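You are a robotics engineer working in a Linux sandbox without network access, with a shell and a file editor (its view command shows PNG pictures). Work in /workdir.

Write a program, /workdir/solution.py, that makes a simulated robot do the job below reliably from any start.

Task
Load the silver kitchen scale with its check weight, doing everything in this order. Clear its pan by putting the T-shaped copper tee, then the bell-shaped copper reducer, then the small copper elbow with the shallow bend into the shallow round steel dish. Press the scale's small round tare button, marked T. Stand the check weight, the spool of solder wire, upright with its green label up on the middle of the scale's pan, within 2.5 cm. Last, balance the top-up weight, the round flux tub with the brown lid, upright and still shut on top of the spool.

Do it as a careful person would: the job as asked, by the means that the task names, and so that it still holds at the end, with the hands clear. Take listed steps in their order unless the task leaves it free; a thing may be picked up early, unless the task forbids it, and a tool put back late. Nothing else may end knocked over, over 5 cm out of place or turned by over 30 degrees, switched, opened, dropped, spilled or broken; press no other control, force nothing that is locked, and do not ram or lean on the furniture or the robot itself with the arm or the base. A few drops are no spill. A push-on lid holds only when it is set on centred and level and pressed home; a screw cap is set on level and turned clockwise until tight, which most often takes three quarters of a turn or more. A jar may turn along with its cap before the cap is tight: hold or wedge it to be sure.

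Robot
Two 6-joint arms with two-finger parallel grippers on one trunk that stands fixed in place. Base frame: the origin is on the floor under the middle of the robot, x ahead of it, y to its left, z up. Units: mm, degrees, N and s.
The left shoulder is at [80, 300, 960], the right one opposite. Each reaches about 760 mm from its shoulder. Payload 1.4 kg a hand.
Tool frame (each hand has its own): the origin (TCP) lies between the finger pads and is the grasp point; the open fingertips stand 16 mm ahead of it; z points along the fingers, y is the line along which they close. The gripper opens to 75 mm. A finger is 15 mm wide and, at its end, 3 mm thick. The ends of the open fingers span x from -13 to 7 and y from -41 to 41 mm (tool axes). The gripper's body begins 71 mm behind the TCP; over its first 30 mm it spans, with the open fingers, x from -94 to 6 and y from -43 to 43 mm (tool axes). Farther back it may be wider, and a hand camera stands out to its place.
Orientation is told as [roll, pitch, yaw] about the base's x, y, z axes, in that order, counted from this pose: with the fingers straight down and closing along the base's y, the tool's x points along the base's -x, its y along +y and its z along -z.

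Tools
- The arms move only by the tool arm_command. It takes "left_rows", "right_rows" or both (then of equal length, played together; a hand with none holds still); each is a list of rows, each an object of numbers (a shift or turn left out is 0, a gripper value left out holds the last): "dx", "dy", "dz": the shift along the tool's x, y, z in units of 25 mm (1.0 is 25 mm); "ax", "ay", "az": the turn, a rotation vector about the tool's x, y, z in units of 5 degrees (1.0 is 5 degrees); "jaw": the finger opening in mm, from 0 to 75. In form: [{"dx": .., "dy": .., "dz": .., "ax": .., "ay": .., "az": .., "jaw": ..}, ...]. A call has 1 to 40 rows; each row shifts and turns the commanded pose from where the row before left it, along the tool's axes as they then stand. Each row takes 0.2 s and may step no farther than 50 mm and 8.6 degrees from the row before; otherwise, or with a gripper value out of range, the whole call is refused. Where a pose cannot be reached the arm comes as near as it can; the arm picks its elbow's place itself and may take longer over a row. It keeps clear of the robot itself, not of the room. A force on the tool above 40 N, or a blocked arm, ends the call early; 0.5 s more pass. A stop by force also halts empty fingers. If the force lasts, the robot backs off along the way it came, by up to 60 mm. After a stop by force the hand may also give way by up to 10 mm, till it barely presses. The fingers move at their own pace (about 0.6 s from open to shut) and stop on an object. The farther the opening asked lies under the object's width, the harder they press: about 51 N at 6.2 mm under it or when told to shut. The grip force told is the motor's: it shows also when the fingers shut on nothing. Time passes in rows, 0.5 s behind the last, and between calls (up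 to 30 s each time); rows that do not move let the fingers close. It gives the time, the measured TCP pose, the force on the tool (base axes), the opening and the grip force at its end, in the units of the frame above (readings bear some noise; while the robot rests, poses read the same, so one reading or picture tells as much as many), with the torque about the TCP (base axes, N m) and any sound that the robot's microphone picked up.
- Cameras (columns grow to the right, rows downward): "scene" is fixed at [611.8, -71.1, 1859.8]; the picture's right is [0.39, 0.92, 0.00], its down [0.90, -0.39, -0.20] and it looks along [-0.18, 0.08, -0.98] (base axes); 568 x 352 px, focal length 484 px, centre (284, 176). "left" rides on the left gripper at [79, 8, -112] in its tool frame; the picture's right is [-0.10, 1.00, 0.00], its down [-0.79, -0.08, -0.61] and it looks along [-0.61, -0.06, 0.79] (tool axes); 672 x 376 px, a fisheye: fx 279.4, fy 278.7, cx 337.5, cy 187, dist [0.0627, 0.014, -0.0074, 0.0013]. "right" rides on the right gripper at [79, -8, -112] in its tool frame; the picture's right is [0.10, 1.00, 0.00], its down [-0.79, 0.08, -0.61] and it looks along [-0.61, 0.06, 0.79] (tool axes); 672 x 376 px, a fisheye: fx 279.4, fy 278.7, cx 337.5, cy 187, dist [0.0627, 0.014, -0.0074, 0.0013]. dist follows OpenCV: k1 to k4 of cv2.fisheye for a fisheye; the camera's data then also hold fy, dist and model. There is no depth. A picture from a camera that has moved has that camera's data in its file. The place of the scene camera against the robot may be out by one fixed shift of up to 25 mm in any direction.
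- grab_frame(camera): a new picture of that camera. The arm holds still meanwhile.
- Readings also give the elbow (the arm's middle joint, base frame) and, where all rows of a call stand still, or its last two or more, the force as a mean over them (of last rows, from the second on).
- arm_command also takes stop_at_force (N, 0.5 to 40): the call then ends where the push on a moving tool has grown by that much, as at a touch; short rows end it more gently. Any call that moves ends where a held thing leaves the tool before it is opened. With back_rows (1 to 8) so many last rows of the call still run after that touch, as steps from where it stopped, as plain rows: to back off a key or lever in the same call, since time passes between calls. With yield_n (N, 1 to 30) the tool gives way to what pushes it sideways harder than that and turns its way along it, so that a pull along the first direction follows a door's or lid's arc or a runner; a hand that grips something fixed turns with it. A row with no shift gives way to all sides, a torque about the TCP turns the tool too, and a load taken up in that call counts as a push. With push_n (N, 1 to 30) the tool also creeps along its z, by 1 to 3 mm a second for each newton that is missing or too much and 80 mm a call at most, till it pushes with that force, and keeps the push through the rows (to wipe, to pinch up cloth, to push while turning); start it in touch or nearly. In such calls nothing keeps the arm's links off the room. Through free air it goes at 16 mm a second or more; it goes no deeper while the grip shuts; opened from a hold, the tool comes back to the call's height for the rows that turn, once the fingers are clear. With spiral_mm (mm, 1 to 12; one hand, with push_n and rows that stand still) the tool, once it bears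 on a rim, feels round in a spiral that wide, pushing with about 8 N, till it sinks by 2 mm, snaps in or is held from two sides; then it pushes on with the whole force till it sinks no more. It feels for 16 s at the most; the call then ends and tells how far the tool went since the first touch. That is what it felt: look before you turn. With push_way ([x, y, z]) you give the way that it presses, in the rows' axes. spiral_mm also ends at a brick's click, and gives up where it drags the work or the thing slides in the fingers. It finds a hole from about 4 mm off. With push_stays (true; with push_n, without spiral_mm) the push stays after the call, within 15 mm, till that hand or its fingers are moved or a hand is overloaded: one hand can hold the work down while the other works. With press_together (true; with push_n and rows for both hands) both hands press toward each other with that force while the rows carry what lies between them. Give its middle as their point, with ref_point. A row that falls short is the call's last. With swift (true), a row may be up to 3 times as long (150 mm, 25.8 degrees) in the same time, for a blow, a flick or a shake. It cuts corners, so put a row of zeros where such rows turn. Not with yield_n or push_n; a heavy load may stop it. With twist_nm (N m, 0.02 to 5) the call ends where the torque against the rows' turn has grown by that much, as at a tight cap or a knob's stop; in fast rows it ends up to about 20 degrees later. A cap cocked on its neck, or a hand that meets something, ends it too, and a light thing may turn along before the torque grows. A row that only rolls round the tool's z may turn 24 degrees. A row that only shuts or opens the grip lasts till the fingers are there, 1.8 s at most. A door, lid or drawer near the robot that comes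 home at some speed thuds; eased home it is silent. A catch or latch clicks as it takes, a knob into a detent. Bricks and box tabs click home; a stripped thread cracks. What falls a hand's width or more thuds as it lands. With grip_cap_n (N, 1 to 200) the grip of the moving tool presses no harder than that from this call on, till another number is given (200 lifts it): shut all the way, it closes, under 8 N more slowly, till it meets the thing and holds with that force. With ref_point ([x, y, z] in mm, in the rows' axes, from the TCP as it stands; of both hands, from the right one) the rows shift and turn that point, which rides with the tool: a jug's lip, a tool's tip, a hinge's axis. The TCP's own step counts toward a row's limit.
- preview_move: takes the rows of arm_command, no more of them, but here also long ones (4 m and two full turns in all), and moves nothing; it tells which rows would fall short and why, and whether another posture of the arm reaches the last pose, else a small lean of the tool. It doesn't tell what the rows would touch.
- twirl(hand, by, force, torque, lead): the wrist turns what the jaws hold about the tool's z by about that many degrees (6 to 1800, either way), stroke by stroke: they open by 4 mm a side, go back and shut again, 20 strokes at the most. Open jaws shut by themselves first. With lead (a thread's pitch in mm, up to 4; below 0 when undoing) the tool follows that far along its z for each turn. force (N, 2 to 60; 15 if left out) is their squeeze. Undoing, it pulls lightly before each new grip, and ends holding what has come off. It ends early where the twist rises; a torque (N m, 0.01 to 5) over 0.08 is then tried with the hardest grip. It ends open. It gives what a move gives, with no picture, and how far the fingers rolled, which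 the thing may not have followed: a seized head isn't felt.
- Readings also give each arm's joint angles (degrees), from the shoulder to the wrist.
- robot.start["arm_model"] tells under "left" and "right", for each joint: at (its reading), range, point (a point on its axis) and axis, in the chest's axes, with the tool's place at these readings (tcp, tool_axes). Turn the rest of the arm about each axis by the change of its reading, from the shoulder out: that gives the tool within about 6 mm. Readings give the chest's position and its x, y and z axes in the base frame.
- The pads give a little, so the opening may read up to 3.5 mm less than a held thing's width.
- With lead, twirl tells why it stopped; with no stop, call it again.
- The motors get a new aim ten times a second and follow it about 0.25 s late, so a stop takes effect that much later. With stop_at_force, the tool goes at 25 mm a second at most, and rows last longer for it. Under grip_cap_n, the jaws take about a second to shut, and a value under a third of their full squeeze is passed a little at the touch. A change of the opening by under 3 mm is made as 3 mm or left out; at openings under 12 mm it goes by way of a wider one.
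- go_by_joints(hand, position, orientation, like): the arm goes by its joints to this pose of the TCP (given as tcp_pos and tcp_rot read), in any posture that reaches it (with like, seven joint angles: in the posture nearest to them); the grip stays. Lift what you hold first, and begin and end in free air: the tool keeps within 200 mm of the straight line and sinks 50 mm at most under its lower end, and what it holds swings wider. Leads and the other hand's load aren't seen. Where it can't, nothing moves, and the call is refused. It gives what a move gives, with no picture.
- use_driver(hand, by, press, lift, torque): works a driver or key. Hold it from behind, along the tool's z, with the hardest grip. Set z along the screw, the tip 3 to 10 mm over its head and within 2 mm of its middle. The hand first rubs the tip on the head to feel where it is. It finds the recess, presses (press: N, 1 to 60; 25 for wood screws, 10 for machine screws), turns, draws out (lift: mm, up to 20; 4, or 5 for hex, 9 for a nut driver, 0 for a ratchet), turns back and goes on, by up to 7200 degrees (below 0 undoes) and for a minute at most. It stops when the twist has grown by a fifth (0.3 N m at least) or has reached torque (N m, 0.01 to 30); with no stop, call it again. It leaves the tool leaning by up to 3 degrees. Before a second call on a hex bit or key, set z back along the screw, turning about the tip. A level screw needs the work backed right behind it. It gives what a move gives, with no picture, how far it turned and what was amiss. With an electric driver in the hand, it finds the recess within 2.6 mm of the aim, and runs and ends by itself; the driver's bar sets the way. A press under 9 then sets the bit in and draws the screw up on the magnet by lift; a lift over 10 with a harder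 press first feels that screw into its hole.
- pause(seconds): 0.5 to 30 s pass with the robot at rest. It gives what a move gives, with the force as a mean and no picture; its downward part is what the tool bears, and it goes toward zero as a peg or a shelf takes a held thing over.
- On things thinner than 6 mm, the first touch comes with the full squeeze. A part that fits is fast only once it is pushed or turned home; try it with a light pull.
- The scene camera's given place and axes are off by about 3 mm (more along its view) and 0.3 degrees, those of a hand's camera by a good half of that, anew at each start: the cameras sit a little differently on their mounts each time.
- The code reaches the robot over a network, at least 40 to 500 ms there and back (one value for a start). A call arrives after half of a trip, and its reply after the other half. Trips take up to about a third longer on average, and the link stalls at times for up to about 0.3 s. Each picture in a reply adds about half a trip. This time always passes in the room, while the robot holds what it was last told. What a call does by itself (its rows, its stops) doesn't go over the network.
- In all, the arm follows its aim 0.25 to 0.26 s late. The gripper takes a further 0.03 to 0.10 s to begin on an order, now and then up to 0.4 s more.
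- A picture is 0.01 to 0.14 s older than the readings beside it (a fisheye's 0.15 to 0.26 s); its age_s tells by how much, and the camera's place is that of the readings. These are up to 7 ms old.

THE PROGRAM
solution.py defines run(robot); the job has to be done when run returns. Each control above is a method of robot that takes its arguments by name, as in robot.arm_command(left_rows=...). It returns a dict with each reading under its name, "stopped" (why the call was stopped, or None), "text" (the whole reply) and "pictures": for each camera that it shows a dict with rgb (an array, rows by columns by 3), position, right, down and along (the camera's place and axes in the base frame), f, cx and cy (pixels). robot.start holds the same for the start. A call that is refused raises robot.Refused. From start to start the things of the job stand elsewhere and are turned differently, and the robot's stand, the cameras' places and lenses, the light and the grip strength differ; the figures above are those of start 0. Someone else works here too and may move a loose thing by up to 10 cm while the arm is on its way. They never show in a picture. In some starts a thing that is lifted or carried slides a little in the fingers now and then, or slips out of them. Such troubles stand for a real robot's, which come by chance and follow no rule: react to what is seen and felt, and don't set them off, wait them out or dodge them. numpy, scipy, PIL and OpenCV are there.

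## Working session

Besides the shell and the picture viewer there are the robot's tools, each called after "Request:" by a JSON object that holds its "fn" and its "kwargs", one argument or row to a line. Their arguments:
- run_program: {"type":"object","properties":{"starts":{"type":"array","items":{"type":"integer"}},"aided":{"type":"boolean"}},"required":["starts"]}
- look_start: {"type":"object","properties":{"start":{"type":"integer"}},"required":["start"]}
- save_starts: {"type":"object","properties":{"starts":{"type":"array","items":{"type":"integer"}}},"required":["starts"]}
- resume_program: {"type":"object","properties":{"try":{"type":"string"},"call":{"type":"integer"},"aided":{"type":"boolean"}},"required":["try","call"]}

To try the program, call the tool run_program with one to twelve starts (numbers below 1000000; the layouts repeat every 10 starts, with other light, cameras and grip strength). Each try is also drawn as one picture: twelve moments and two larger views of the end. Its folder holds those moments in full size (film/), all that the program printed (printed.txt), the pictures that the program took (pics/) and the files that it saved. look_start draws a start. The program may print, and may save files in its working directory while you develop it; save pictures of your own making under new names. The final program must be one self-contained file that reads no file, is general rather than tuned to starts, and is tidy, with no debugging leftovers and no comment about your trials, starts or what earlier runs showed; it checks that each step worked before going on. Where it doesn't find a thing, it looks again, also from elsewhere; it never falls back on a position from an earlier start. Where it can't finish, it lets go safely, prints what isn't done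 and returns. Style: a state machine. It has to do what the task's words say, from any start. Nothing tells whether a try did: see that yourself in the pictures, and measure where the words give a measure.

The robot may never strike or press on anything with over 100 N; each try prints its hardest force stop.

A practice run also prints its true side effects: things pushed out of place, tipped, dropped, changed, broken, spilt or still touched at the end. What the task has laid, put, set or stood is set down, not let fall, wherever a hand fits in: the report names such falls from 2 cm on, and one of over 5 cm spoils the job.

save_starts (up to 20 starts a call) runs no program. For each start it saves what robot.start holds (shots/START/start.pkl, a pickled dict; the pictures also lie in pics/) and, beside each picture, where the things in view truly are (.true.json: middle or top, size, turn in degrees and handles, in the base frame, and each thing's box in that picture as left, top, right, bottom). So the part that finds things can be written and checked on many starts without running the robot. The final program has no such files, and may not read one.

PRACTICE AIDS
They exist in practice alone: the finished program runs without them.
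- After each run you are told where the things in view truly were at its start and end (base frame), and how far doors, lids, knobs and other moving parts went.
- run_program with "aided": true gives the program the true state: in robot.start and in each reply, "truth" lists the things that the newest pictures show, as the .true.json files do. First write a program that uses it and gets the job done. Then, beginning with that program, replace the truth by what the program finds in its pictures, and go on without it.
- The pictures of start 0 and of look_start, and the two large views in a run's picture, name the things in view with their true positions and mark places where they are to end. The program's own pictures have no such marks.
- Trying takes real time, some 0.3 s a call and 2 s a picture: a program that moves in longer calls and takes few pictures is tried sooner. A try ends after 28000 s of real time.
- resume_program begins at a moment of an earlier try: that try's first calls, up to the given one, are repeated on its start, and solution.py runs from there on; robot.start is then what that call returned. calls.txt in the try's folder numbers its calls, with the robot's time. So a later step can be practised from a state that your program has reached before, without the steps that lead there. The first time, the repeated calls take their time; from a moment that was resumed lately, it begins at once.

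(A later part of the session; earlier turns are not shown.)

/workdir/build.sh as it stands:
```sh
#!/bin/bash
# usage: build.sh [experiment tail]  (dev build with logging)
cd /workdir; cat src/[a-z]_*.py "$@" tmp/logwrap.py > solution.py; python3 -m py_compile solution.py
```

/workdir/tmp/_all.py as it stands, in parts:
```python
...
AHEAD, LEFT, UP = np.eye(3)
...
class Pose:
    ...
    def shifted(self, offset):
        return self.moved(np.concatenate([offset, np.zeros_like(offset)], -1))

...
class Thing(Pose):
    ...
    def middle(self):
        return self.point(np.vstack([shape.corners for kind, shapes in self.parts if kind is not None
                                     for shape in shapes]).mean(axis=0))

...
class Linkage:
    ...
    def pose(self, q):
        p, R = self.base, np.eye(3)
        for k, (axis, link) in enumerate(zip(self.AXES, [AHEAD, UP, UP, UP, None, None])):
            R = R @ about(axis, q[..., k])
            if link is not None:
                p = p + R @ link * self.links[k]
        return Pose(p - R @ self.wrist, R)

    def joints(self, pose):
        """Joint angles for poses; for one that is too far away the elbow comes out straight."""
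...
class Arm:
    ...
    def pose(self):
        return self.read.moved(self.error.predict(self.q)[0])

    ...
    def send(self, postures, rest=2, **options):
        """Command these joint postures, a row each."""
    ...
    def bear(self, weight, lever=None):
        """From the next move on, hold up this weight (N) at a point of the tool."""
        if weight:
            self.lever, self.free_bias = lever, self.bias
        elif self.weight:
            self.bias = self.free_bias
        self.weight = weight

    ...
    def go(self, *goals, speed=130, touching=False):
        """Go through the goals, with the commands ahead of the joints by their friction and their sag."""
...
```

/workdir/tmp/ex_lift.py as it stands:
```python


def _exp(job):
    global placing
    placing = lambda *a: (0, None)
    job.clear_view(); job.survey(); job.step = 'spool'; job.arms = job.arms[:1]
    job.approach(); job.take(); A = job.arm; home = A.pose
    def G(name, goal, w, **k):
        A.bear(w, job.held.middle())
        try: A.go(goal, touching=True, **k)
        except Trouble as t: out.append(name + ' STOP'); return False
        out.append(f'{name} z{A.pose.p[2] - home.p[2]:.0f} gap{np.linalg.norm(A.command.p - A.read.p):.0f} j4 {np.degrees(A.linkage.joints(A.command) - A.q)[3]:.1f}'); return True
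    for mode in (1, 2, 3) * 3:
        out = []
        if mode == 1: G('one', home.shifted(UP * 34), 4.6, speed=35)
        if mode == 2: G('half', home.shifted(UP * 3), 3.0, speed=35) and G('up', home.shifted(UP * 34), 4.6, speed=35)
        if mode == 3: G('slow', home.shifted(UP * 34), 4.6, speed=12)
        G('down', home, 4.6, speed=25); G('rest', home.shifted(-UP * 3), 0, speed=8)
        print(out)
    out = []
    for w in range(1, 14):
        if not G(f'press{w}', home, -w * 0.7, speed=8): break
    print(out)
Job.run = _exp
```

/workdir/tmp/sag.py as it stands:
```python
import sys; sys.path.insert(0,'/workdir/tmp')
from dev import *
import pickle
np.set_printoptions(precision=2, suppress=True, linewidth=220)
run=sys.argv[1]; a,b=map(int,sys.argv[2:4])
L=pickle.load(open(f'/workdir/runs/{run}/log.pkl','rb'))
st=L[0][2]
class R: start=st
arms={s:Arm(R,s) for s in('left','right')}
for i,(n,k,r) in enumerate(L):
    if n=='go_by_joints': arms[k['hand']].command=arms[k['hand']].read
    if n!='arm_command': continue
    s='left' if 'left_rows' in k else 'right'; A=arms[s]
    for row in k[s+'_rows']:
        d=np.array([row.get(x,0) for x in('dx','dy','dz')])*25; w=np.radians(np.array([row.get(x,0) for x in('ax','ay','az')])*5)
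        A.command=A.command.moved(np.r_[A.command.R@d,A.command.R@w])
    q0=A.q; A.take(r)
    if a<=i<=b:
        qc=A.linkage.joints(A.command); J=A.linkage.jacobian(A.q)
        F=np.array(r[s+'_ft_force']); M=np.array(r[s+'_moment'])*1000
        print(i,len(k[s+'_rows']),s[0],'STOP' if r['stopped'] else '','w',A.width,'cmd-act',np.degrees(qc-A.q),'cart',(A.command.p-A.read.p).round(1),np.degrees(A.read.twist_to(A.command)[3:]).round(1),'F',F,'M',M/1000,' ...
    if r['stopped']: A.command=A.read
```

Request:
{"fn": "run_program", "kwargs": {
  "starts": [5]
}}

```text
start 5: the program ran to its end; ended at 153 s after 62 calls; force stops 0; side effects: solder is still touched; picture: runs/019_start5/film.png
truly, at the start (base frame, mm): copper tee middle [558.0, 67.0, 919.0], turned 90.0 degrees; steel parts dish middle [634.0, 220.0, 911.0], turned -103.0 degrees; copper reducer coupling middle [545.0, -4.0, 942.0], turned -142.0 degrees; shallow copper elbow middle [495.0, 75.0, 917.0], turned 90.0 degrees; kitchen scale tare button middle [424.0, -35.0, 909.0], slid to -0.0 (shut 0.0, open 2.0); solder wire spool middle [445.0, -201.0, 911.0], turned 90.0 degrees; kitchen scale pan top [528.0, 20.0, 908.0], turned -90.0 degrees; flux tub middle [410.0, 210.0, 908.0], turned 90.0 degrees; flux tub lid middle [410.0, 210.0, 924.0], turned 90.0 degrees; eighth bend of the thin copper strip middle [370.0, 541.0, 890.0], turned to -0.0 degrees (shut 0.0, open 70.0); seventh bend of the thin copper strip middle [407.0, 542.0, 890.0], turned to -0.0 degrees (shut 0.0, open 70.0); sixth bend of the thin copper strip middle [443.0, 542.0, 890.0], turned to -0.0 degrees (shut 0.0, open 70.0); fifth bend of the thin copper strip middle [479.0, 543.0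, 890.0], turned to -0.0 degrees (shut 0.0, open 70.0); thin copper strip middle [515.0, 543.0, 890.0], turned 90.0 degrees; fourth bend of the thin copper strip middle [551.0, 544.0, 890.0], turned to -0.0 degrees (shut 0.0, open 70.0); kitchen scale middle [510.0, 20.0, 899.0], turned -90.0 degrees
truly, at the end (base frame, mm): copper tee middle [558.0, 67.0, 919.0], turned 90.0 degrees; steel parts dish middle [634.0, 220.0, 911.0], turned -103.0 degrees; copper reducer coupling middle [545.0, -4.0, 942.0], turned -142.0 degrees; shallow copper elbow middle [495.0, 75.0, 917.0], turned 90.0 degrees; kitchen scale tare button middle [424.0, -35.0, 909.0], slid to -0.0 (shut 0.0, open 2.0); solder wire spool middle [442.0, -203.0, 911.0], turned 90.0 degrees; kitchen scale pan top [528.0, 20.0, 908.0], turned -90.0 degrees; tape measure middle [660.0, -180.0, 923.0], turned 120.0 degrees; kitchen scale middle [510.0, 20.0, 899.0], turned -90.0 degrees; marker pen middle [820.0, -150.0, 899.0], turned 160.0 degrees; flux tub lid middle [410.0, 210.0, 924.0], turned 90.0 degrees; scouring pad middle [850.0, 0.0, 894.0], turned 90.0 degrees
truly, parts that move: kitchen scale tare button slides from 0 (shut) to 2 (open) mm: -0 at the start, -0 to -0 on the way, -0 at the end; eighth bend of the thin copper strip turns from 0 (shut) to 70 (open) degrees: -0 at the start, -0 to -0 on the way, -0 at the end; seventh bend of the thin copper strip turns from 0 (shut) to 70 (open) degrees: -0 at the start, -0 to -0 on the way, -0 at the end; sixth bend of the thin copper strip turns from 0 (shut) to 70 (open) degrees: -0 at the start, -0 to -0 on the way, -0 at the end; fifth bend of the thin copper strip turns from 0 (shut) to 70 (open) degrees: -0 at the start, -0 to -0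 on the way, -0 at the end; fourth bend of the thin copper strip turns from 0 (shut) to 70 (open) degrees: -0 at the start, -0 to -0 on the way, -0 at the end; third bend of the thin copper strip turns from 0 (shut) to 70 (open) degrees: -0 at the start, -0 to -0 on the way, -0 at the end
['one STOP', 'down z4 gap43 j4 -4.3', 'rest z1 gap18 j4 1.3']
['half z4 gap49 j4 -1.2', 'up STOP', 'down z3 gap42 j4 -5.1', 'rest z0 gap17 j4 1.4']
['slow STOP', 'down z3 gap41 j4 -4.5', 'rest z2 gap6 j4 1.1']
['one STOP', 'down z4 gap47 j4 -5.2', 'rest z-0 gap14 j4 0.3']
['half z3 gap49 j4 -1.6', 'up z39 gap63 j4 -4.8', 'down z4 gap41 j4 -4.9', 'rest z0 gap12 j4 0.5']
['slow STOP', 'down z5 gap39 j4 -5.2', 'rest z-0 gap14 j4 0.2']
['one STOP', 'down z4 gap61 j4 -4.8', 'rest z-1 gap16 j4 0.7']
['half z3 gap50 j4 -1.8', 'up z40 gap63 j4 -4.2', 'down z2 gap42 j4 -4.9', 'rest z-0 gap16 j4 0.3']
['slow STOP', 'down z4 gap40 j4 -4.7', 'rest z1 gap18 j4 1.2']
['press1 z2 gap7 j4 2.3', 'press2 z-0 gap19 j4 2.9', 'press3 z0 gap12 j4 3.0', 'press4 z-1 gap37 j4 3.2', 'press5 z-0 gap31 j4 4.1', 'press6 z-2 gap54 j4 5.6', 'press7 z-2 gap54 j4 5.9', 'press8 z-1 gap51 j4 6.8', 'press9 z-3 gap70 j4 7.2', 'press10 z-2 gap66 j4 8.0', 'press11 z-3 gap74 j4 8.5', 'press12 z-3 gap83 j4 8.3', 'press13 z-3 gap85 j4 9.1']
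```

```bash
cd /workdir/tmp; grep "!" ../runs/019_start5/dbg.txt | cut -c1-70; python3 sag.py 019_start5 12 62 | cut -c1-170
```

```text
    ! 13 ['stopped in row 9 (left hand): the arm was blocked; the comm
    ! 18 ['stopped in row 8 (left hand): the arm was blocked; the comm
    ! 22 ['stopped in row 19 (left hand): the arm was blocked; the com
    ! 26 ['stopped in row 8 (left hand): the arm was blocked; the comm
    ! 34 ['stopped in row 19 (left hand): the arm was blocked; the com
    ! 38 ['stopped in row 9 (left hand): the arm was blocked; the comm
    ! 46 ['stopped in row 19 (left hand): the arm was blocked; the com
12 8 l  w 55.7 cmd-act [-0.35  0.74 -0.23 -0.1  -0.38  0.02] cart [-1.8 -2.4 -6.2] [ 0.5  0.1 -0. ] F [-5.   6.4 -0.1] M [-0.13 -0.02 -0.07] q [-51.  50.  48.  22.   2.  
13 9 l STOP w 55.7 cmd-act [-0.27 -4.4  -2.68 -7.74 -0.16  0.1 ] cart [ 13.6 -21.   95.9] [-11.4  -9.5  -0.2] F [ 1.9 -0.2 -2.8] M [-0.14 -0.08  0.  ] q [-51.  50.  43.  
15 9 l  w 55.7 cmd-act [-0.22 -1.58 -1.05 -4.32  0.09 -0.24] cart [  6.3 -12.6  41.1] [-5.6 -4.1 -0.2] F [ 3.6 -2.7 -2.6] M [ 0.12  0.1  -0.06] q [-51.  50.  48.  21.   1
16 8 l  w 55.7 cmd-act [ 0.    0.89  0.41  1.26  0.17 -0.09] cart [ -3.8   3.9 -17.1] [ 1.9  1.7 -0.1] F [ 1.2 -2.4  1.9] M [0.23 0.12 0.03] q [-51.  50.  48.  21.   1.  
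17 5 l  w 55.7 cmd-act [-0.11 -2.5  -1.97 -1.2   0.23  0.15] cart [ 4.1 -7.9 47.8] [-4.4 -3.6 -0.4] F [ 1.2 -1.5 -5.9] M [-0.12 -0.05  0.04] q [-51.  50.  48.  21.   1.  
18 8 l STOP w 55.7 cmd-act [-0.01 -4.21 -3.15 -7.45  0.21 -0.04] cart [ 15.5 -20.3  96.5] [-11.6  -9.2  -0.2] F [ 0.3 -0.1 -1.7] M [-0.16 -0.09 -0.01] q [-51.  50.  43.  
20 9 l  w 55.7 cmd-act [-0.13 -1.31 -0.81 -5.05  0.12  0.37] cart [  8.2 -12.8  38.7] [-5.4 -4.7 -0.4] F [-1.1  1.3 -2.9] M [0.07 0.05 0.06] q [-51.  50.  47.  22.   1.  
21 7 l  w 55.7 cmd-act [0.15 0.89 0.17 1.44 0.09 0.13] cart [ -1.9   4.9 -15.9] [2.  1.5 0. ] F [-1.1  1.7  0.3] M [-0.07 -0.11  0.  ] q [-51.  50.  48.  20.   1.   4.]
22 19 l STOP w 55.7 cmd-act [ 0.05 -4.44 -1.98 -8.81  0.02  0.4 ] cart [ 16.9 -19.6  94.3] [-11.6  -9.9  -0.2] F [ 0.6 -0.9 -1.6] M [-0.1  -0.04 -0.01] q [-51.  50.  42. 
24 9 l  w 55.7 cmd-act [ 0.   -1.67 -0.56 -4.48 -0.07 -0.06] cart [ 8.2 -9.9 38.8] [-5.2 -4.2  0.1] F [ 2.9 -3.1 -2.4] M [0.09 0.07 0.02] q [-51.  50.  47.  21.   1.   4.
25 8 l  w 55.7 cmd-act [ 0.04 -1.03  0.63  1.13  0.33 -0.09] cart [-3.5  3.4  3. ] [ 0.4  0.7 -0.2] F [ 5.  -6.8 -0.1] M [ 0.07 -0.01 -0.01] q [-51.  50.  48.  21.   1.  
26 8 l STOP w 55.7 cmd-act [ 0.05 -4.46 -2.48 -7.77  0.04  0.27] cart [ 15.8 -18.5  95.2] [-11.3  -9.4  -0.1] F [ 1.  -1.3 -1.6] M [-0.11 -0.08 -0.01] q [-51.  50.  43.  
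28 9 l  w 55.7 cmd-act [-0.04 -2.05 -0.43 -5.25 -0.19 -0.31] cart [  8.7 -11.1  44.7] [-6.1 -4.7  0.3] F [ 1.6 -2.7 -4.1] M [ 0.04 -0.01 -0.02] q [-51.  50.  47.  22.   1
29 9 l  w 55.7 cmd-act [-0.04  0.77  0.57  0.26  0.16 -0.  ] cart [ -2.6   1.9 -13.8] [ 1.2  1.1 -0.2] F [ 2.5 -3.7  2.6] M [0.14 0.05 0.04] q [-51.  50.  48.  21.   1.  
30 5 l  w 55.7 cmd-act [-0.08 -2.45 -1.92 -1.63  0.07  0.24] cart [ 5.3 -8.1 48.2] [-4.5 -3.9 -0.3] F [-0.3 -0.8 -7. ] M [-0.22 -0.12  0.1 ] q [-51.  50.  48.  21.   2.  
31 8 l  w 55.7 cmd-act [-0.2  -3.35 -0.98 -4.84 -0.25 -0.3 ] cart [  5.7 -10.   62.4] [-7.3 -5.6  0.2] F [ 6.1 -6.1 -4.3] M [-0.07 -0.04  0.01] q [-51.  49.  41.  29.   2
32 11 l  w 55.7 cmd-act [ 0.05 -0.9  -1.38 -4.93 -0.05 -0.26] cart [ 10.8 -12.5  38. ] [-5.7 -4.4  0.2] F [ 0.9 -0.8 -1.3] M [ 0.04  0.   -0.02] q [-51.  50.  48.  22.   
33 8 l  w 55.7 cmd-act [ 0.06  1.1  -0.28  0.5   0.26 -0.02] cart [ -0.7   0.7 -11.8] [ 0.9  0.9 -0.2] F [-0.6  0.6  1.7] M [-0.04  0.01  0.01] q [-51.  50.  48.  21.   1
34 19 l STOP w 55.7 cmd-act [-0.02 -4.24 -2.68 -8.4   0.    0.23] cart [ 16.8 -20.9  96.1] [-11.8  -9.8  -0.1] F [ 0.9  0.  -2. ] M [-0.06 -0.06 -0.01] q [-51.  50.  43. 
36 9 l  w 55.7 cmd-act [-0.12 -1.29 -0.44 -5.22 -0.17 -0.28] cart [  8.1 -11.9  36. ] [-5.5 -4.2  0.2] F [ 0.9 -0.5 -2.1] M [0. 0. 0.] q [-51.  50.  47.  22.   1.   4.]
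37 9 l  w 55.7 cmd-act [-0.03  0.84  0.44  0.22  0.12 -0.03] cart [ -2.2   1.5 -13.5] [ 1.1  1.  -0.1] F [-0.2 -1.3  1.8] M [0.15 0.13 0.02] q [-51.  50.  48.  21.   1.  
38 9 l STOP w 55.7 cmd-act [-0.05 -4.8  -1.98 -8.32  0.24  0.22] cart [ 14.5 -19.8  96.8] [-11.7  -9.5  -0.4] F [ 1.5 -0.7 -2. ] M [-0.09 -0.03 -0.01] q [-51.  51.  42.  
40 9 l  w 55.7 cmd-act [ 0.04 -2.86 -1.24 -4.84  0.1  -0.3 ] cart [  9.3 -11.6  58.9] [-7.1 -5.4  0.1] F [ 4.  -3.8 -4. ] M [-0.01 -0.02  0.02] q [-51.  50.  48.  21.   2
41 8 l  w 55.7 cmd-act [ 0.21  1.01  0.29  0.75  0.07 -0.12] cart [ -0.6   4.2 -15.9] [1.5 1.4 0.2] F [-0.5  2.1  2.3] M [ 0.03  0.04 -0.07] q [-51.  50.  48.  21.   1.  
42 5 l  w 55.7 cmd-act [ 0.19 -2.39 -2.01 -1.79  0.24  0.25] cart [ 7.8 -7.  48.8] [-4.8 -4.  -0.1] F [-0.3 -0.7 -5.7] M [-0.17 -0.14 -0.02] q [-51.  50.  48.  22.   1.  
43 8 l  w 55.7 cmd-act [ 0.06 -2.98 -1.68 -4.21  0.2  -0.17] cart [ 7.4 -9.1 61.5] [-7.  -5.4 -0.1] F [ 2.7 -3.7 -4.2] M [-0.03 -0.04 -0.01] q [-51.  49.  42.  29.   1.  
44 11 l  w 55.7 cmd-act [ 0.13 -1.07 -1.31 -4.88  0.17  0.05] cart [ 11.  -11.9  39.1] [-5.7 -4.5 -0. ] F [-2.3  3.1 -3.1] M [0.02 0.   0.01] q [-51.  50.  48.  21.   1. 
45 7 l  w 55.7 cmd-act [ 0.03  1.05  0.35  0.34 -0.06  0.07] cart [ -1.2   2.5 -15.5] [1.4 1.  0.1] F [-4.9  4.7  0.7] M [-0.07 -0.12  0.06] q [-51.  50.  48.  22.   2.  
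46 19 l STOP w 55.7 cmd-act [ 0.03 -4.36 -2.23 -8.59 -0.15  0.25] cart [ 17.1 -19.7  94.7] [-11.6  -9.8   0. ] F [ 0.2 -0.4 -2. ] M [-0.12 -0.04  0.  ] q [-51.  50.  42. 
48 9 l  w 55.7 cmd-act [ 0.1  -1.35 -0.78 -4.73  0.42 -0.2 ] cart [  8.7 -11.1  37.7] [-5.6 -4.  -0.2] F [ 3.7 -5.1 -1.6] M [ 0.17  0.02 -0.01] q [-51.  50.  47.  21.   1
49 8 l  w 55.7 cmd-act [0.08 0.82 0.56 1.19 0.24 0.04] cart [ -3.4   4.5 -17.2] [ 1.9  1.7 -0.2] F [-0.2 -1.8  1.3] M [0.18 0.14 0.03] q [-51.  50.  48.  21.   1.   4.]
50 6 l  w 55.7 cmd-act [ 0.03 -0.81 -0.46  2.26  0.04  0.27] cart [-2.4  3.7  5.1] [ 0.9  0.5 -0.1] F [ 1.3 -2.2 -1.2] M [-0.04 -0.02  0.03] q [-51.  50.  48.  21.   2.  
51 6 l  w 55.7 cmd-act [-0.08  0.85 -0.28  2.94 -0.33 -0.19] cart [ -5.    6.  -16.8] [2.7 2.2 0.3] F [-1.3  1.1  1.2] M [ 0.   -0.02  0.01] q [-51.  50.  48.  21.   2.  
52 5 l  w 55.7 cmd-act [-0.11 -0.14  0.08  3.05 -0.6   0.23] cart [-5.   7.3 -8.8] [2.6 1.5 0.3] F [ 2.4 -3.4  0.1] M [-0.12  0.    0.02] q [-51.  50.  48.  22.   2.   4.
53 4 l  w 55.7 cmd-act [ 0.04  1.68  0.84  3.18 -0.14  0.17] cart [ -7.8  11.1 -34.7] [4.6 3.4 0.1] F [-4.4  3.6  1.7] M [-0.09 -0.03  0.03] q [-51.  50.  47.  22.   2.  
54 4 l  w 55.7 cmd-act [ 0.03  0.53  1.1   4.06 -0.58  0.34] cart [ -8.3  13.9 -26.8] [4.8 3.1 0.3] F [ 5.1 -5.2  1.9] M [ 0.    0.16 -0.03] q [-51.  50.  48.  21.   1.  
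55 4 l  w 55.7 cmd-act [ 0.06  2.72  0.38  5.62 -0.07  0.36] cart [-12.   16.7 -49.8] [ 7.   5.2 -0.1] F [-1.1  1.4  3.1] M [-0.04  0.09  0.05] q [-51.  50.  48.  21.   2
56 5 l  w 55.7 cmd-act [ 0.04  2.15  0.93  5.94 -0.56  0.47] cart [-12.6  19.6 -48.3] [7.5 5.1 0.2] F [-0.9 -0.9  5.2] M [ 0.04  0.08 -0.03] q [-51.  50.  48.  22.   1.  
57 5 l  w 55.7 cmd-act [0.1  1.43 1.07 6.79 0.01 0.43] cart [-14.9  20.8 -44.1] [ 7.4  5.6 -0.1] F [ 4.8 -7.   4.1] M [-0.04  0.13 -0.01] q [-51.  50.  48.  22.   2.   4.
58 5 l  w 55.7 cmd-act [ 0.07  2.8   1.48  7.22 -0.36  0.45] cart [-17.6  25.3 -62.5] [9.3 6.8 0.1] F [-0.5 -0.8  5.3] M [-0.06  0.08  0.01] q [-51.  50.  48.  22.   2.  
59 5 l  w 55.7 cmd-act [ 0.07  2.01  1.62  7.97 -0.74  0.44] cart [-18.   27.4 -57. ] [9.5 6.7 0.4] F [ 3.6 -4.3  5.3] M [-0.08  0.06 -0.01] q [-51.  50.  48.  22.   2.  
60 5 l  w 55.7 cmd-act [ 0.12  2.48  1.82  8.52 -0.6   0.49] cart [-20.1  30.3 -64.6] [10.4  7.5  0.3] F [ 2.3 -2.6  5.6] M [-0.02  0.11 -0.04] q [-51.  50.  48.  22.   1
61 6 l  w 55.7 cmd-act [ 0.1   3.18  2.12  8.33 -0.15  0.46] cart [-22.4  30.9 -73.5] [10.9  8.2 -0.1] F [-0.3 -0.9  6.6] M [0.05 0.1  0.  ] q [-51.  50.  48.  22.   2.  
62 6 l  w 55.7 cmd-act [ 0.08  2.98  2.28  9.11 -0.73  0.45] cart [-23.3  34.2 -74.3] [11.7  8.4  0.4] F [ 3.6 -4.9  7.3] M [0.03 0.18 0.03] q [-51.  50.  48.  22.   2.  
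```

```bash
cd /workdir; python3 - <<'E'
p='tmp/ex_lift.py'; s=open(p).read()
a=s.index("    for mode in"); b=s.index("Job.run")
s=s[:a]+'''    send = A.send
    for mode in (1, 2, 3) * 3:
        out = []
        if mode == 1:
            A.send = lambda q: (send(q, rest=0), out.append(round(A.pose.p[2] - home.p[2], 1)), send([], rest=2))
            G('norest', home.shifted(UP * 34), 4.6, speed=35); A.send = send
        if mode == 2: G('a', home, 2.0, speed=35) and G('b', home.shifted(UP * 2), 3.8, speed=35) and G('c', home.shifted(UP * 14), 4.6, speed=35) and G('d', home.shifted(UP * 34), 4.6, speed=35)
        if mode == 3:
            A.send = lambda q: (send(q, rest=0), send([], rest=2))
            G('norest', home.shifted(UP * 34), 4.6, speed=35); A.send = send; G('more', home.shifted(UP * 45), 4.6, speed=8); G('more', home.shifted(UP * 20), 4.6, speed=20); G('more', home.shifted(UP * 60), 4.6, speed=40)
        G('down', home, 4.6, speed=25); G('rest', home.shifted(-UP * 3), 0, speed=8)
        print(out[:-2])
'''+s[b:]
open(p,'w').write(s)
E
./build.sh tmp/ex_lift.py
```

```text
(no output)
```

Request:
{"fn": "run_program", "kwargs": {
  "starts": [5]
}}

```text
start 5: the program ran to its end; ended at 169 s after 69 calls; force stops 0; side effects: solder is still touched; picture: runs/020_start5/film.png
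truly, at the start (base frame, mm): copper tee middle [558.0, 67.0, 919.0], turned 90.0 degrees; steel parts dish middle [634.0, 220.0, 911.0], turned -103.0 degrees; copper reducer coupling middle [545.0, -4.0, 942.0], turned -142.0 degrees; shallow copper elbow middle [495.0, 75.0, 917.0], turned 90.0 degrees; kitchen scale tare button middle [424.0, -35.0, 909.0], slid to -0.0 (shut 0.0, open 2.0); solder wire spool middle [445.0, -201.0, 911.0], turned 90.0 degrees; kitchen scale pan top [528.0, 20.0, 908.0], turned -90.0 degrees; flux tub middle [410.0, 210.0, 908.0], turned 90.0 degrees; flux tub lid middle [410.0, 210.0, 924.0], turned 90.0 degrees; eighth bend of the thin copper strip middle [370.0, 541.0, 890.0], turned to -0.0 degrees (shut 0.0, open 70.0); seventh bend of the thin copper strip middle [407.0, 542.0, 890.0], turned to -0.0 degrees (shut 0.0, open 70.0); sixth bend of the thin copper strip middle [443.0, 542.0, 890.0], turned to -0.0 degrees (shut 0.0, open 70.0); fifth bend of the thin copper strip middle [479.0, 543.0, 890.0], turned to -0.0 degrees (shut 0.0, open 70.0); thin copper strip middle [515.0, 543.0, 890.0], turned 90.0 degrees; fourth bend of the thin copper strip middle [551.0, 544.0, 890.0], turned to -0.0 degrees (shut 0.0, open 70.0); kitchen scale middle [510.0, 20.0, 899.0], turned -90.0 degrees
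truly, at the end (base frame, mm): copper tee middle [558.0, 67.0, 919.0], turned 90.0 degrees; steel parts dish middle [634.0, 220.0, 911.0], turned -103.0 degrees; copper reducer coupling middle [545.0, -4.0, 942.0], turned -142.0 degrees; shallow copper elbow middle [495.0, 75.0, 917.0], turned 90.0 degrees; kitchen scale tare button middle [424.0, -35.0, 909.0], slid to -0.0 (shut 0.0, open 2.0); solder wire spool middle [445.0, -203.0, 911.0], turned 90.0 degrees; kitchen scale pan top [528.0, 20.0, 908.0], turned -90.0 degrees; tape measure middle [660.0, -180.0, 923.0], turned 120.0 degrees; kitchen scale middle [510.0, 20.0, 899.0], turned -90.0 degrees; marker pen middle [820.0, -150.0, 899.0], turned 160.0 degrees; flux tub lid middle [410.0, 210.0, 924.0], turned 90.0 degrees; scouring pad middle [850.0, 0.0, 894.0], turned 90.0 degrees
truly, parts that move: kitchen scale tare button slides from 0 (shut) to 2 (open) mm: -0 at the start, -0 to -0 on the way, -0 at the end; eighth bend of the thin copper strip turns from 0 (shut) to 70 (open) degrees: -0 at the start, -0 to -0 on the way, -0 at the end; seventh bend of the thin copper strip turns from 0 (shut) to 70 (open) degrees: -0 at the start, -0 to -0 on the way, -0 at the end; sixth bend of the thin copper strip turns from 0 (shut) to 70 (open) degrees: -0 at the start, -0 to -0 on the way, -0 at the end; fifth bend of the thin copper strip turns from 0 (shut) to 70 (open) degrees: -0 at the start, -0 to -0 on the way, -0 at the end; fourth bend of the thin copper strip turns from 0 (shut) to 70 (open) degrees: -0 at the start, -0 to -0 on the way, -0 at the end; third bend of the thin copper strip turns from 0 (shut) to 70 (open) degrees: -0 at the start, -0 to -0 on the way, -0 at the end
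[np.float64(34.0), 'norest STOP']
['a z1 gap15 j4 -1.0', 'b z4 gap57 j4 -3.7', 'c STOP']
['norest z37 gap64 j4 -4.8', 'more STOP', 'more z20 gap65 j4 -5.4', 'more z59 gap49 j4 -3.7']
['norest STOP']
['a z2 gap36 j4 -1.7', 'b z3 gap52 j4 -3.9', 'c STOP']
['norest STOP', 'more z52 gap63 j4 -4.3', 'more z20 gap44 j4 -4.9', 'more z62 gap45 j4 -3.9']
[np.float64(37.0), 'norest STOP']
['a z2 gap35 j4 -1.7', 'b z4 gap57 j4 -3.8', 'c STOP']
['norest STOP', 'more STOP', 'more z23 gap62 j4 -5.2', 'more z62 gap45 j4 -4.0']
```

```bash
cd /workdir; python3 - <<'E'
p='tmp/ex_lift.py'; s=open(p).read()
a=s.index("    send = A.send"); b=s.index("Job.run")
s=s[:a]+'''    for over, sp in ((10, 35), (14, 50), (7, 35)) * 3:
        out = []; A.bear(4.6, job.held.middle()); goal = home.shifted(UP * 34)
        try: A.go(goal.shifted(UP * over), goal, speed=sp); out.append(f'z{A.pose.p[2] - home.p[2]:.0f} gap{np.linalg.norm(A.command.p - A.read.p):.0f} {np.degrees(A.linkage.joints(A.command) - A.q)[1:4]}'); A.send([], rest=6)
        except Trouble: out.append('STOP')
        G('down', home, 4.6, speed=25); G('rest', home.shifted(-UP * 3), 0, speed=8)
        print(over, out[:-2])
'''+s[b:]
open(p,'w').write(s)
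E
./build.sh tmp/ex_lift.py
```

```text
(no output)
```

Request:
{"fn": "run_program", "kwargs": {
  "starts": [5]
}}

```text
start 5: the program ran to its end; ended at 131 s after 48 calls; force stops 0; side effects: solder is still touched; picture: runs/021_start5/film.png
truly, at the start (base frame, mm): copper tee middle [558.0, 67.0, 919.0], turned 90.0 degrees; steel parts dish middle [634.0, 220.0, 911.0], turned -103.0 degrees; copper reducer coupling middle [545.0, -4.0, 942.0], turned -142.0 degrees; shallow copper elbow middle [495.0, 75.0, 917.0], turned 90.0 degrees; kitchen scale tare button middle [424.0, -35.0, 909.0], slid to -0.0 (shut 0.0, open 2.0); solder wire spool middle [445.0, -201.0, 911.0], turned 90.0 degrees; kitchen scale pan top [528.0, 20.0, 908.0], turned -90.0 degrees; flux tub middle [410.0, 210.0, 908.0], turned 90.0 degrees; flux tub lid middle [410.0, 210.0, 924.0], turned 90.0 degrees; eighth bend of the thin copper strip middle [370.0, 541.0, 890.0], turned to -0.0 degrees (shut 0.0, open 70.0); seventh bend of the thin copper strip middle [407.0, 542.0, 890.0], turned to -0.0 degrees (shut 0.0, open 70.0); sixth bend of the thin copper strip middle [443.0, 542.0, 890.0], turned to -0.0 degrees (shut 0.0, open 70.0); fifth bend of the thin copper strip middle [479.0, 543.0, 890.0], turned to -0.0 degrees (shut 0.0, open 70.0); thin copper strip middle [515.0, 543.0, 890.0], turned 90.0 degrees; fourth bend of the thin copper strip middle [551.0, 544.0, 890.0], turned to -0.0 degrees (shut 0.0, open 70.0); kitchen scale middle [510.0, 20.0, 899.0], turned -90.0 degrees
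truly, at the end (base frame, mm): copper tee middle [558.0, 67.0, 919.0], turned 90.0 degrees; steel parts dish middle [634.0, 220.0, 911.0], turned -103.0 degrees; copper reducer coupling middle [545.0, -4.0, 942.0], turned -142.0 degrees; shallow copper elbow middle [495.0, 75.0, 917.0], turned 90.0 degrees; kitchen scale tare button middle [424.0, -35.0, 909.0], slid to -0.0 (shut 0.0, open 2.0); solder wire spool middle [443.0, -203.0, 911.0], turned 90.0 degrees; kitchen scale pan top [528.0, 20.0, 908.0], turned -90.0 degrees; tape measure middle [660.0, -180.0, 923.0], turned 120.0 degrees; kitchen scale middle [510.0, 20.0, 899.0], turned -90.0 degrees; marker pen middle [820.0, -150.0, 899.0], turned 160.0 degrees; flux tub lid middle [410.0, 210.0, 924.0], turned 90.0 degrees; scouring pad middle [850.0, 0.0, 894.0], turned 90.0 degrees
truly, parts that move: kitchen scale tare button slides from 0 (shut) to 2 (open) mm: -0 at the start, -0 to -0 on the way, -0 at the end; eighth bend of the thin copper strip turns from 0 (shut) to 70 (open) degrees: -0 at the start, -0 to -0 on the way, -0 at the end; seventh bend of the thin copper strip turns from 0 (shut) to 70 (open) degrees: -0 at the start, -0 to -0 on the way, -0 at the end; sixth bend of the thin copper strip turns from 0 (shut) to 70 (open) degrees: -0 at the start, -0 to -0 on the way, -0 at the end; fifth bend of the thin copper strip turns from 0 (shut) to 70 (open) degrees: -0 at the start, -0 to -0 on the way, -0 at the end; fourth bend of the thin copper strip turns from 0 (shut) to 70 (open) degrees: -0 at the start, -0 to -0 on the way, -0 at the end; third bend of the thin copper strip turns from 0 (shut) to 70 (open) degrees: -0 at the start, -0 to -0 on the way, -0 at the end
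10 ['z35 gap64 [-3.5 -0.8 -5.1]']
14 ['z36 gap63 [-3.5 -0.6 -5.2]']
7 ['z32 gap66 [-3.7 -0.8 -5. ]']
10 ['z36 gap62 [-3.4 -0.7 -5.1]']
14 ['z34 gap64 [-3.5 -0.7 -5.4]']
7 ['z34 gap65 [-3.9 -0.1 -5.6]']
10 ['z38 gap61 [-3.6  0.2 -5.9]']
14 ['z35 gap63 [-3.3 -0.8 -5.4]']
7 ['z34 gap63 [-3.4 -0.7 -5.5]']
```

```bash
cd /workdir
for r in 014_start0 014_start3 014_start4 014_start5; do awk '/^press/{c=1} /^clear_view/{c=0} c' runs/$r/dbg.txt | cut -c1-170; n=$(grep "^press" runs/$r/dbg.txt | head -1 | awk '{print $5}'); (cd tmp; python3 sag.py $r $n $((n+3)) | cut -c1-170); done
```

```text
press tare right call 70 t 164.4
    go 71 to [476.  -29.3 929.6] miss [0.3 0.8 1.7] 0.3 ln27 w0.0 F [4.2 2.2 1.7]
    look 72 s115 err [-0.2 10.5  1.7] [-1.7 -2.  -0.2] sca46/83 dis34/14 spo59/45 tub64/100
    ! 73 ['heard: click']
    go 74 to [457.9 -40.6 970.7] miss [-0.3 -0.6 -1.1] 0.2 ln26 w0.0 F [ 0.3  0.2 -2.2]
71 8 r  w 0.0 cmd-act [-0.11 -0.76  0.7  -0.74 -0.3  -0.22] cart [0.5 0.  3.3] [ 0.6 -0.6  0.2] F [4.2 2.2 1.7] M [-0.07  0.04 -0.01] q [31. 35. 58. 61. -3. -1.]
73 8 r  w 0.0 cmd-act [-0.15  2.49  1.75  2.23  0.05 -0.09] cart [-16.1 -11.4 -30.9] [-3.4  5.5 -0.1] F [0.  1.  6.8] M [ 0.01 -0.05 -0.01] q [31. 36. 58. 61. -3. -1.]
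press tare left call 72 t 195.1
    go 73 to [410.2  15.7 936.3] miss [1. 0. 1.] 0.3 ln27 w0.0 F [ 4.5 -3.3  1.3]
    look 74 s75 err [-11.4   1.    6.3] [-0.7  0.3 -0.2] sca40/87 dis63/11 spo50/42
    ! 75 ['heard: click']
    go 76 to [392.3  29.7 976.6] miss [ 0.1  0.5 -1. ] 0.1 ln26 w0.0 F [-0.2 -1.2 -2.1]
73 8 l  w 0.0 cmd-act [-0.07 -1.07  0.79 -0.53  0.27  0.17] cart [-1.5 -0.3  4.5] [-0.6 -0.5 -0.3] F [ 4.5 -3.3  1.3] M [ 0.05  0.06 -0.02] q [-38.  27.  70.  56.  -0.   
75 8 l  w 0.0 cmd-act [0.13 2.14 1.75 2.27 0.21 0.18] cart [-15.3  12.8 -27. ] [ 3.7  4.9 -0.1] F [ 2.3 -0.5  7.7] M [0.   0.07 0.01] q [-39.  27.  70.  57.  -0.   1.]
press tare right call 70 t 170.2
    go 71 to [436.3 -36.5 920.7] miss [ 0.4  0.2 -1.7] 0.2 ln27 w0.0 F [-0.1 -0.2  1.5]
    look 72 s166 err [ 6.1  5.1 -6.3] [ 2.  -1.6  1.4] sca47/83 dis49/17 spo72/70 tub68/100 tee44/7
    ! 73 ['heard: click']
    go 74 to [421.1 -46.9 961.2] miss [-0.6 -0.2 -1.6] 0.0 ln26 w0.0 F [ 0.7 -0.3 -2.2]
71 8 r  w 0.0 cmd-act [-0.21  0.28  0.52 -0.46 -0.49  0.2 ] cart [-0.6 -0.5 -4.5] [ 0.2  0.6 -0.2] F [-0.1 -0.2  1.5] M [-0.03  0.01  0.02] q [35. 28. 69. 59.  1.  1.]
73 8 r  w 0.0 cmd-act [-0.03  2.35  1.78  2.7  -0.07  0.17] cart [-18.2 -12.8 -28.2] [-3.8  5.6 -0.2] F [-2.7 -0.9  6.8] M [ 0.03 -0.05 -0.02] q [35. 28. 70. 59.  1.  1.]
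press tare right call 70 t 186.5
    ! 71 ['heard: click']
    go 71 to [425.3 -57.6 936.2] miss [-0.7  0.5 -1.7] 0.3 ln24 w0.0 F [0.8 1.  2.9]
    look 72 s112 err [ -2.4 -21.2   7. ] [1.4 1.3 0.4] sca47/81 spo64/38 tub69/100
    go 73 to [411.2 -66.2 981.4] miss [-1.  -0.4 -2. ] 0.4 ln24 w0.0 F [ 1.4  1.1 -1.5]
71 8 r  w 0.0 cmd-act [-0.31  0.45  0.29 -0.07 -0.28 -0.13] cart [-0.1 -2.2 -4.9] [-0.2  0.7 -0.1] F [0.8 1.  2.9] M [-0.08  0.06 -0.04] q [37. 28. 69. 59.  3.  2.]
73 9 r  w 0.0 cmd-act [ 0.05 -1.1  -0.16  0.12  0.18  0.24] cart [-0.2 -0.1  8.7] [ 0.6 -1.  -0.2] F [ 1.4  1.1 -1.5] M [ 0.02 -0.04  0.06] q [37. 24. 65. 68.  3.  2.]
```

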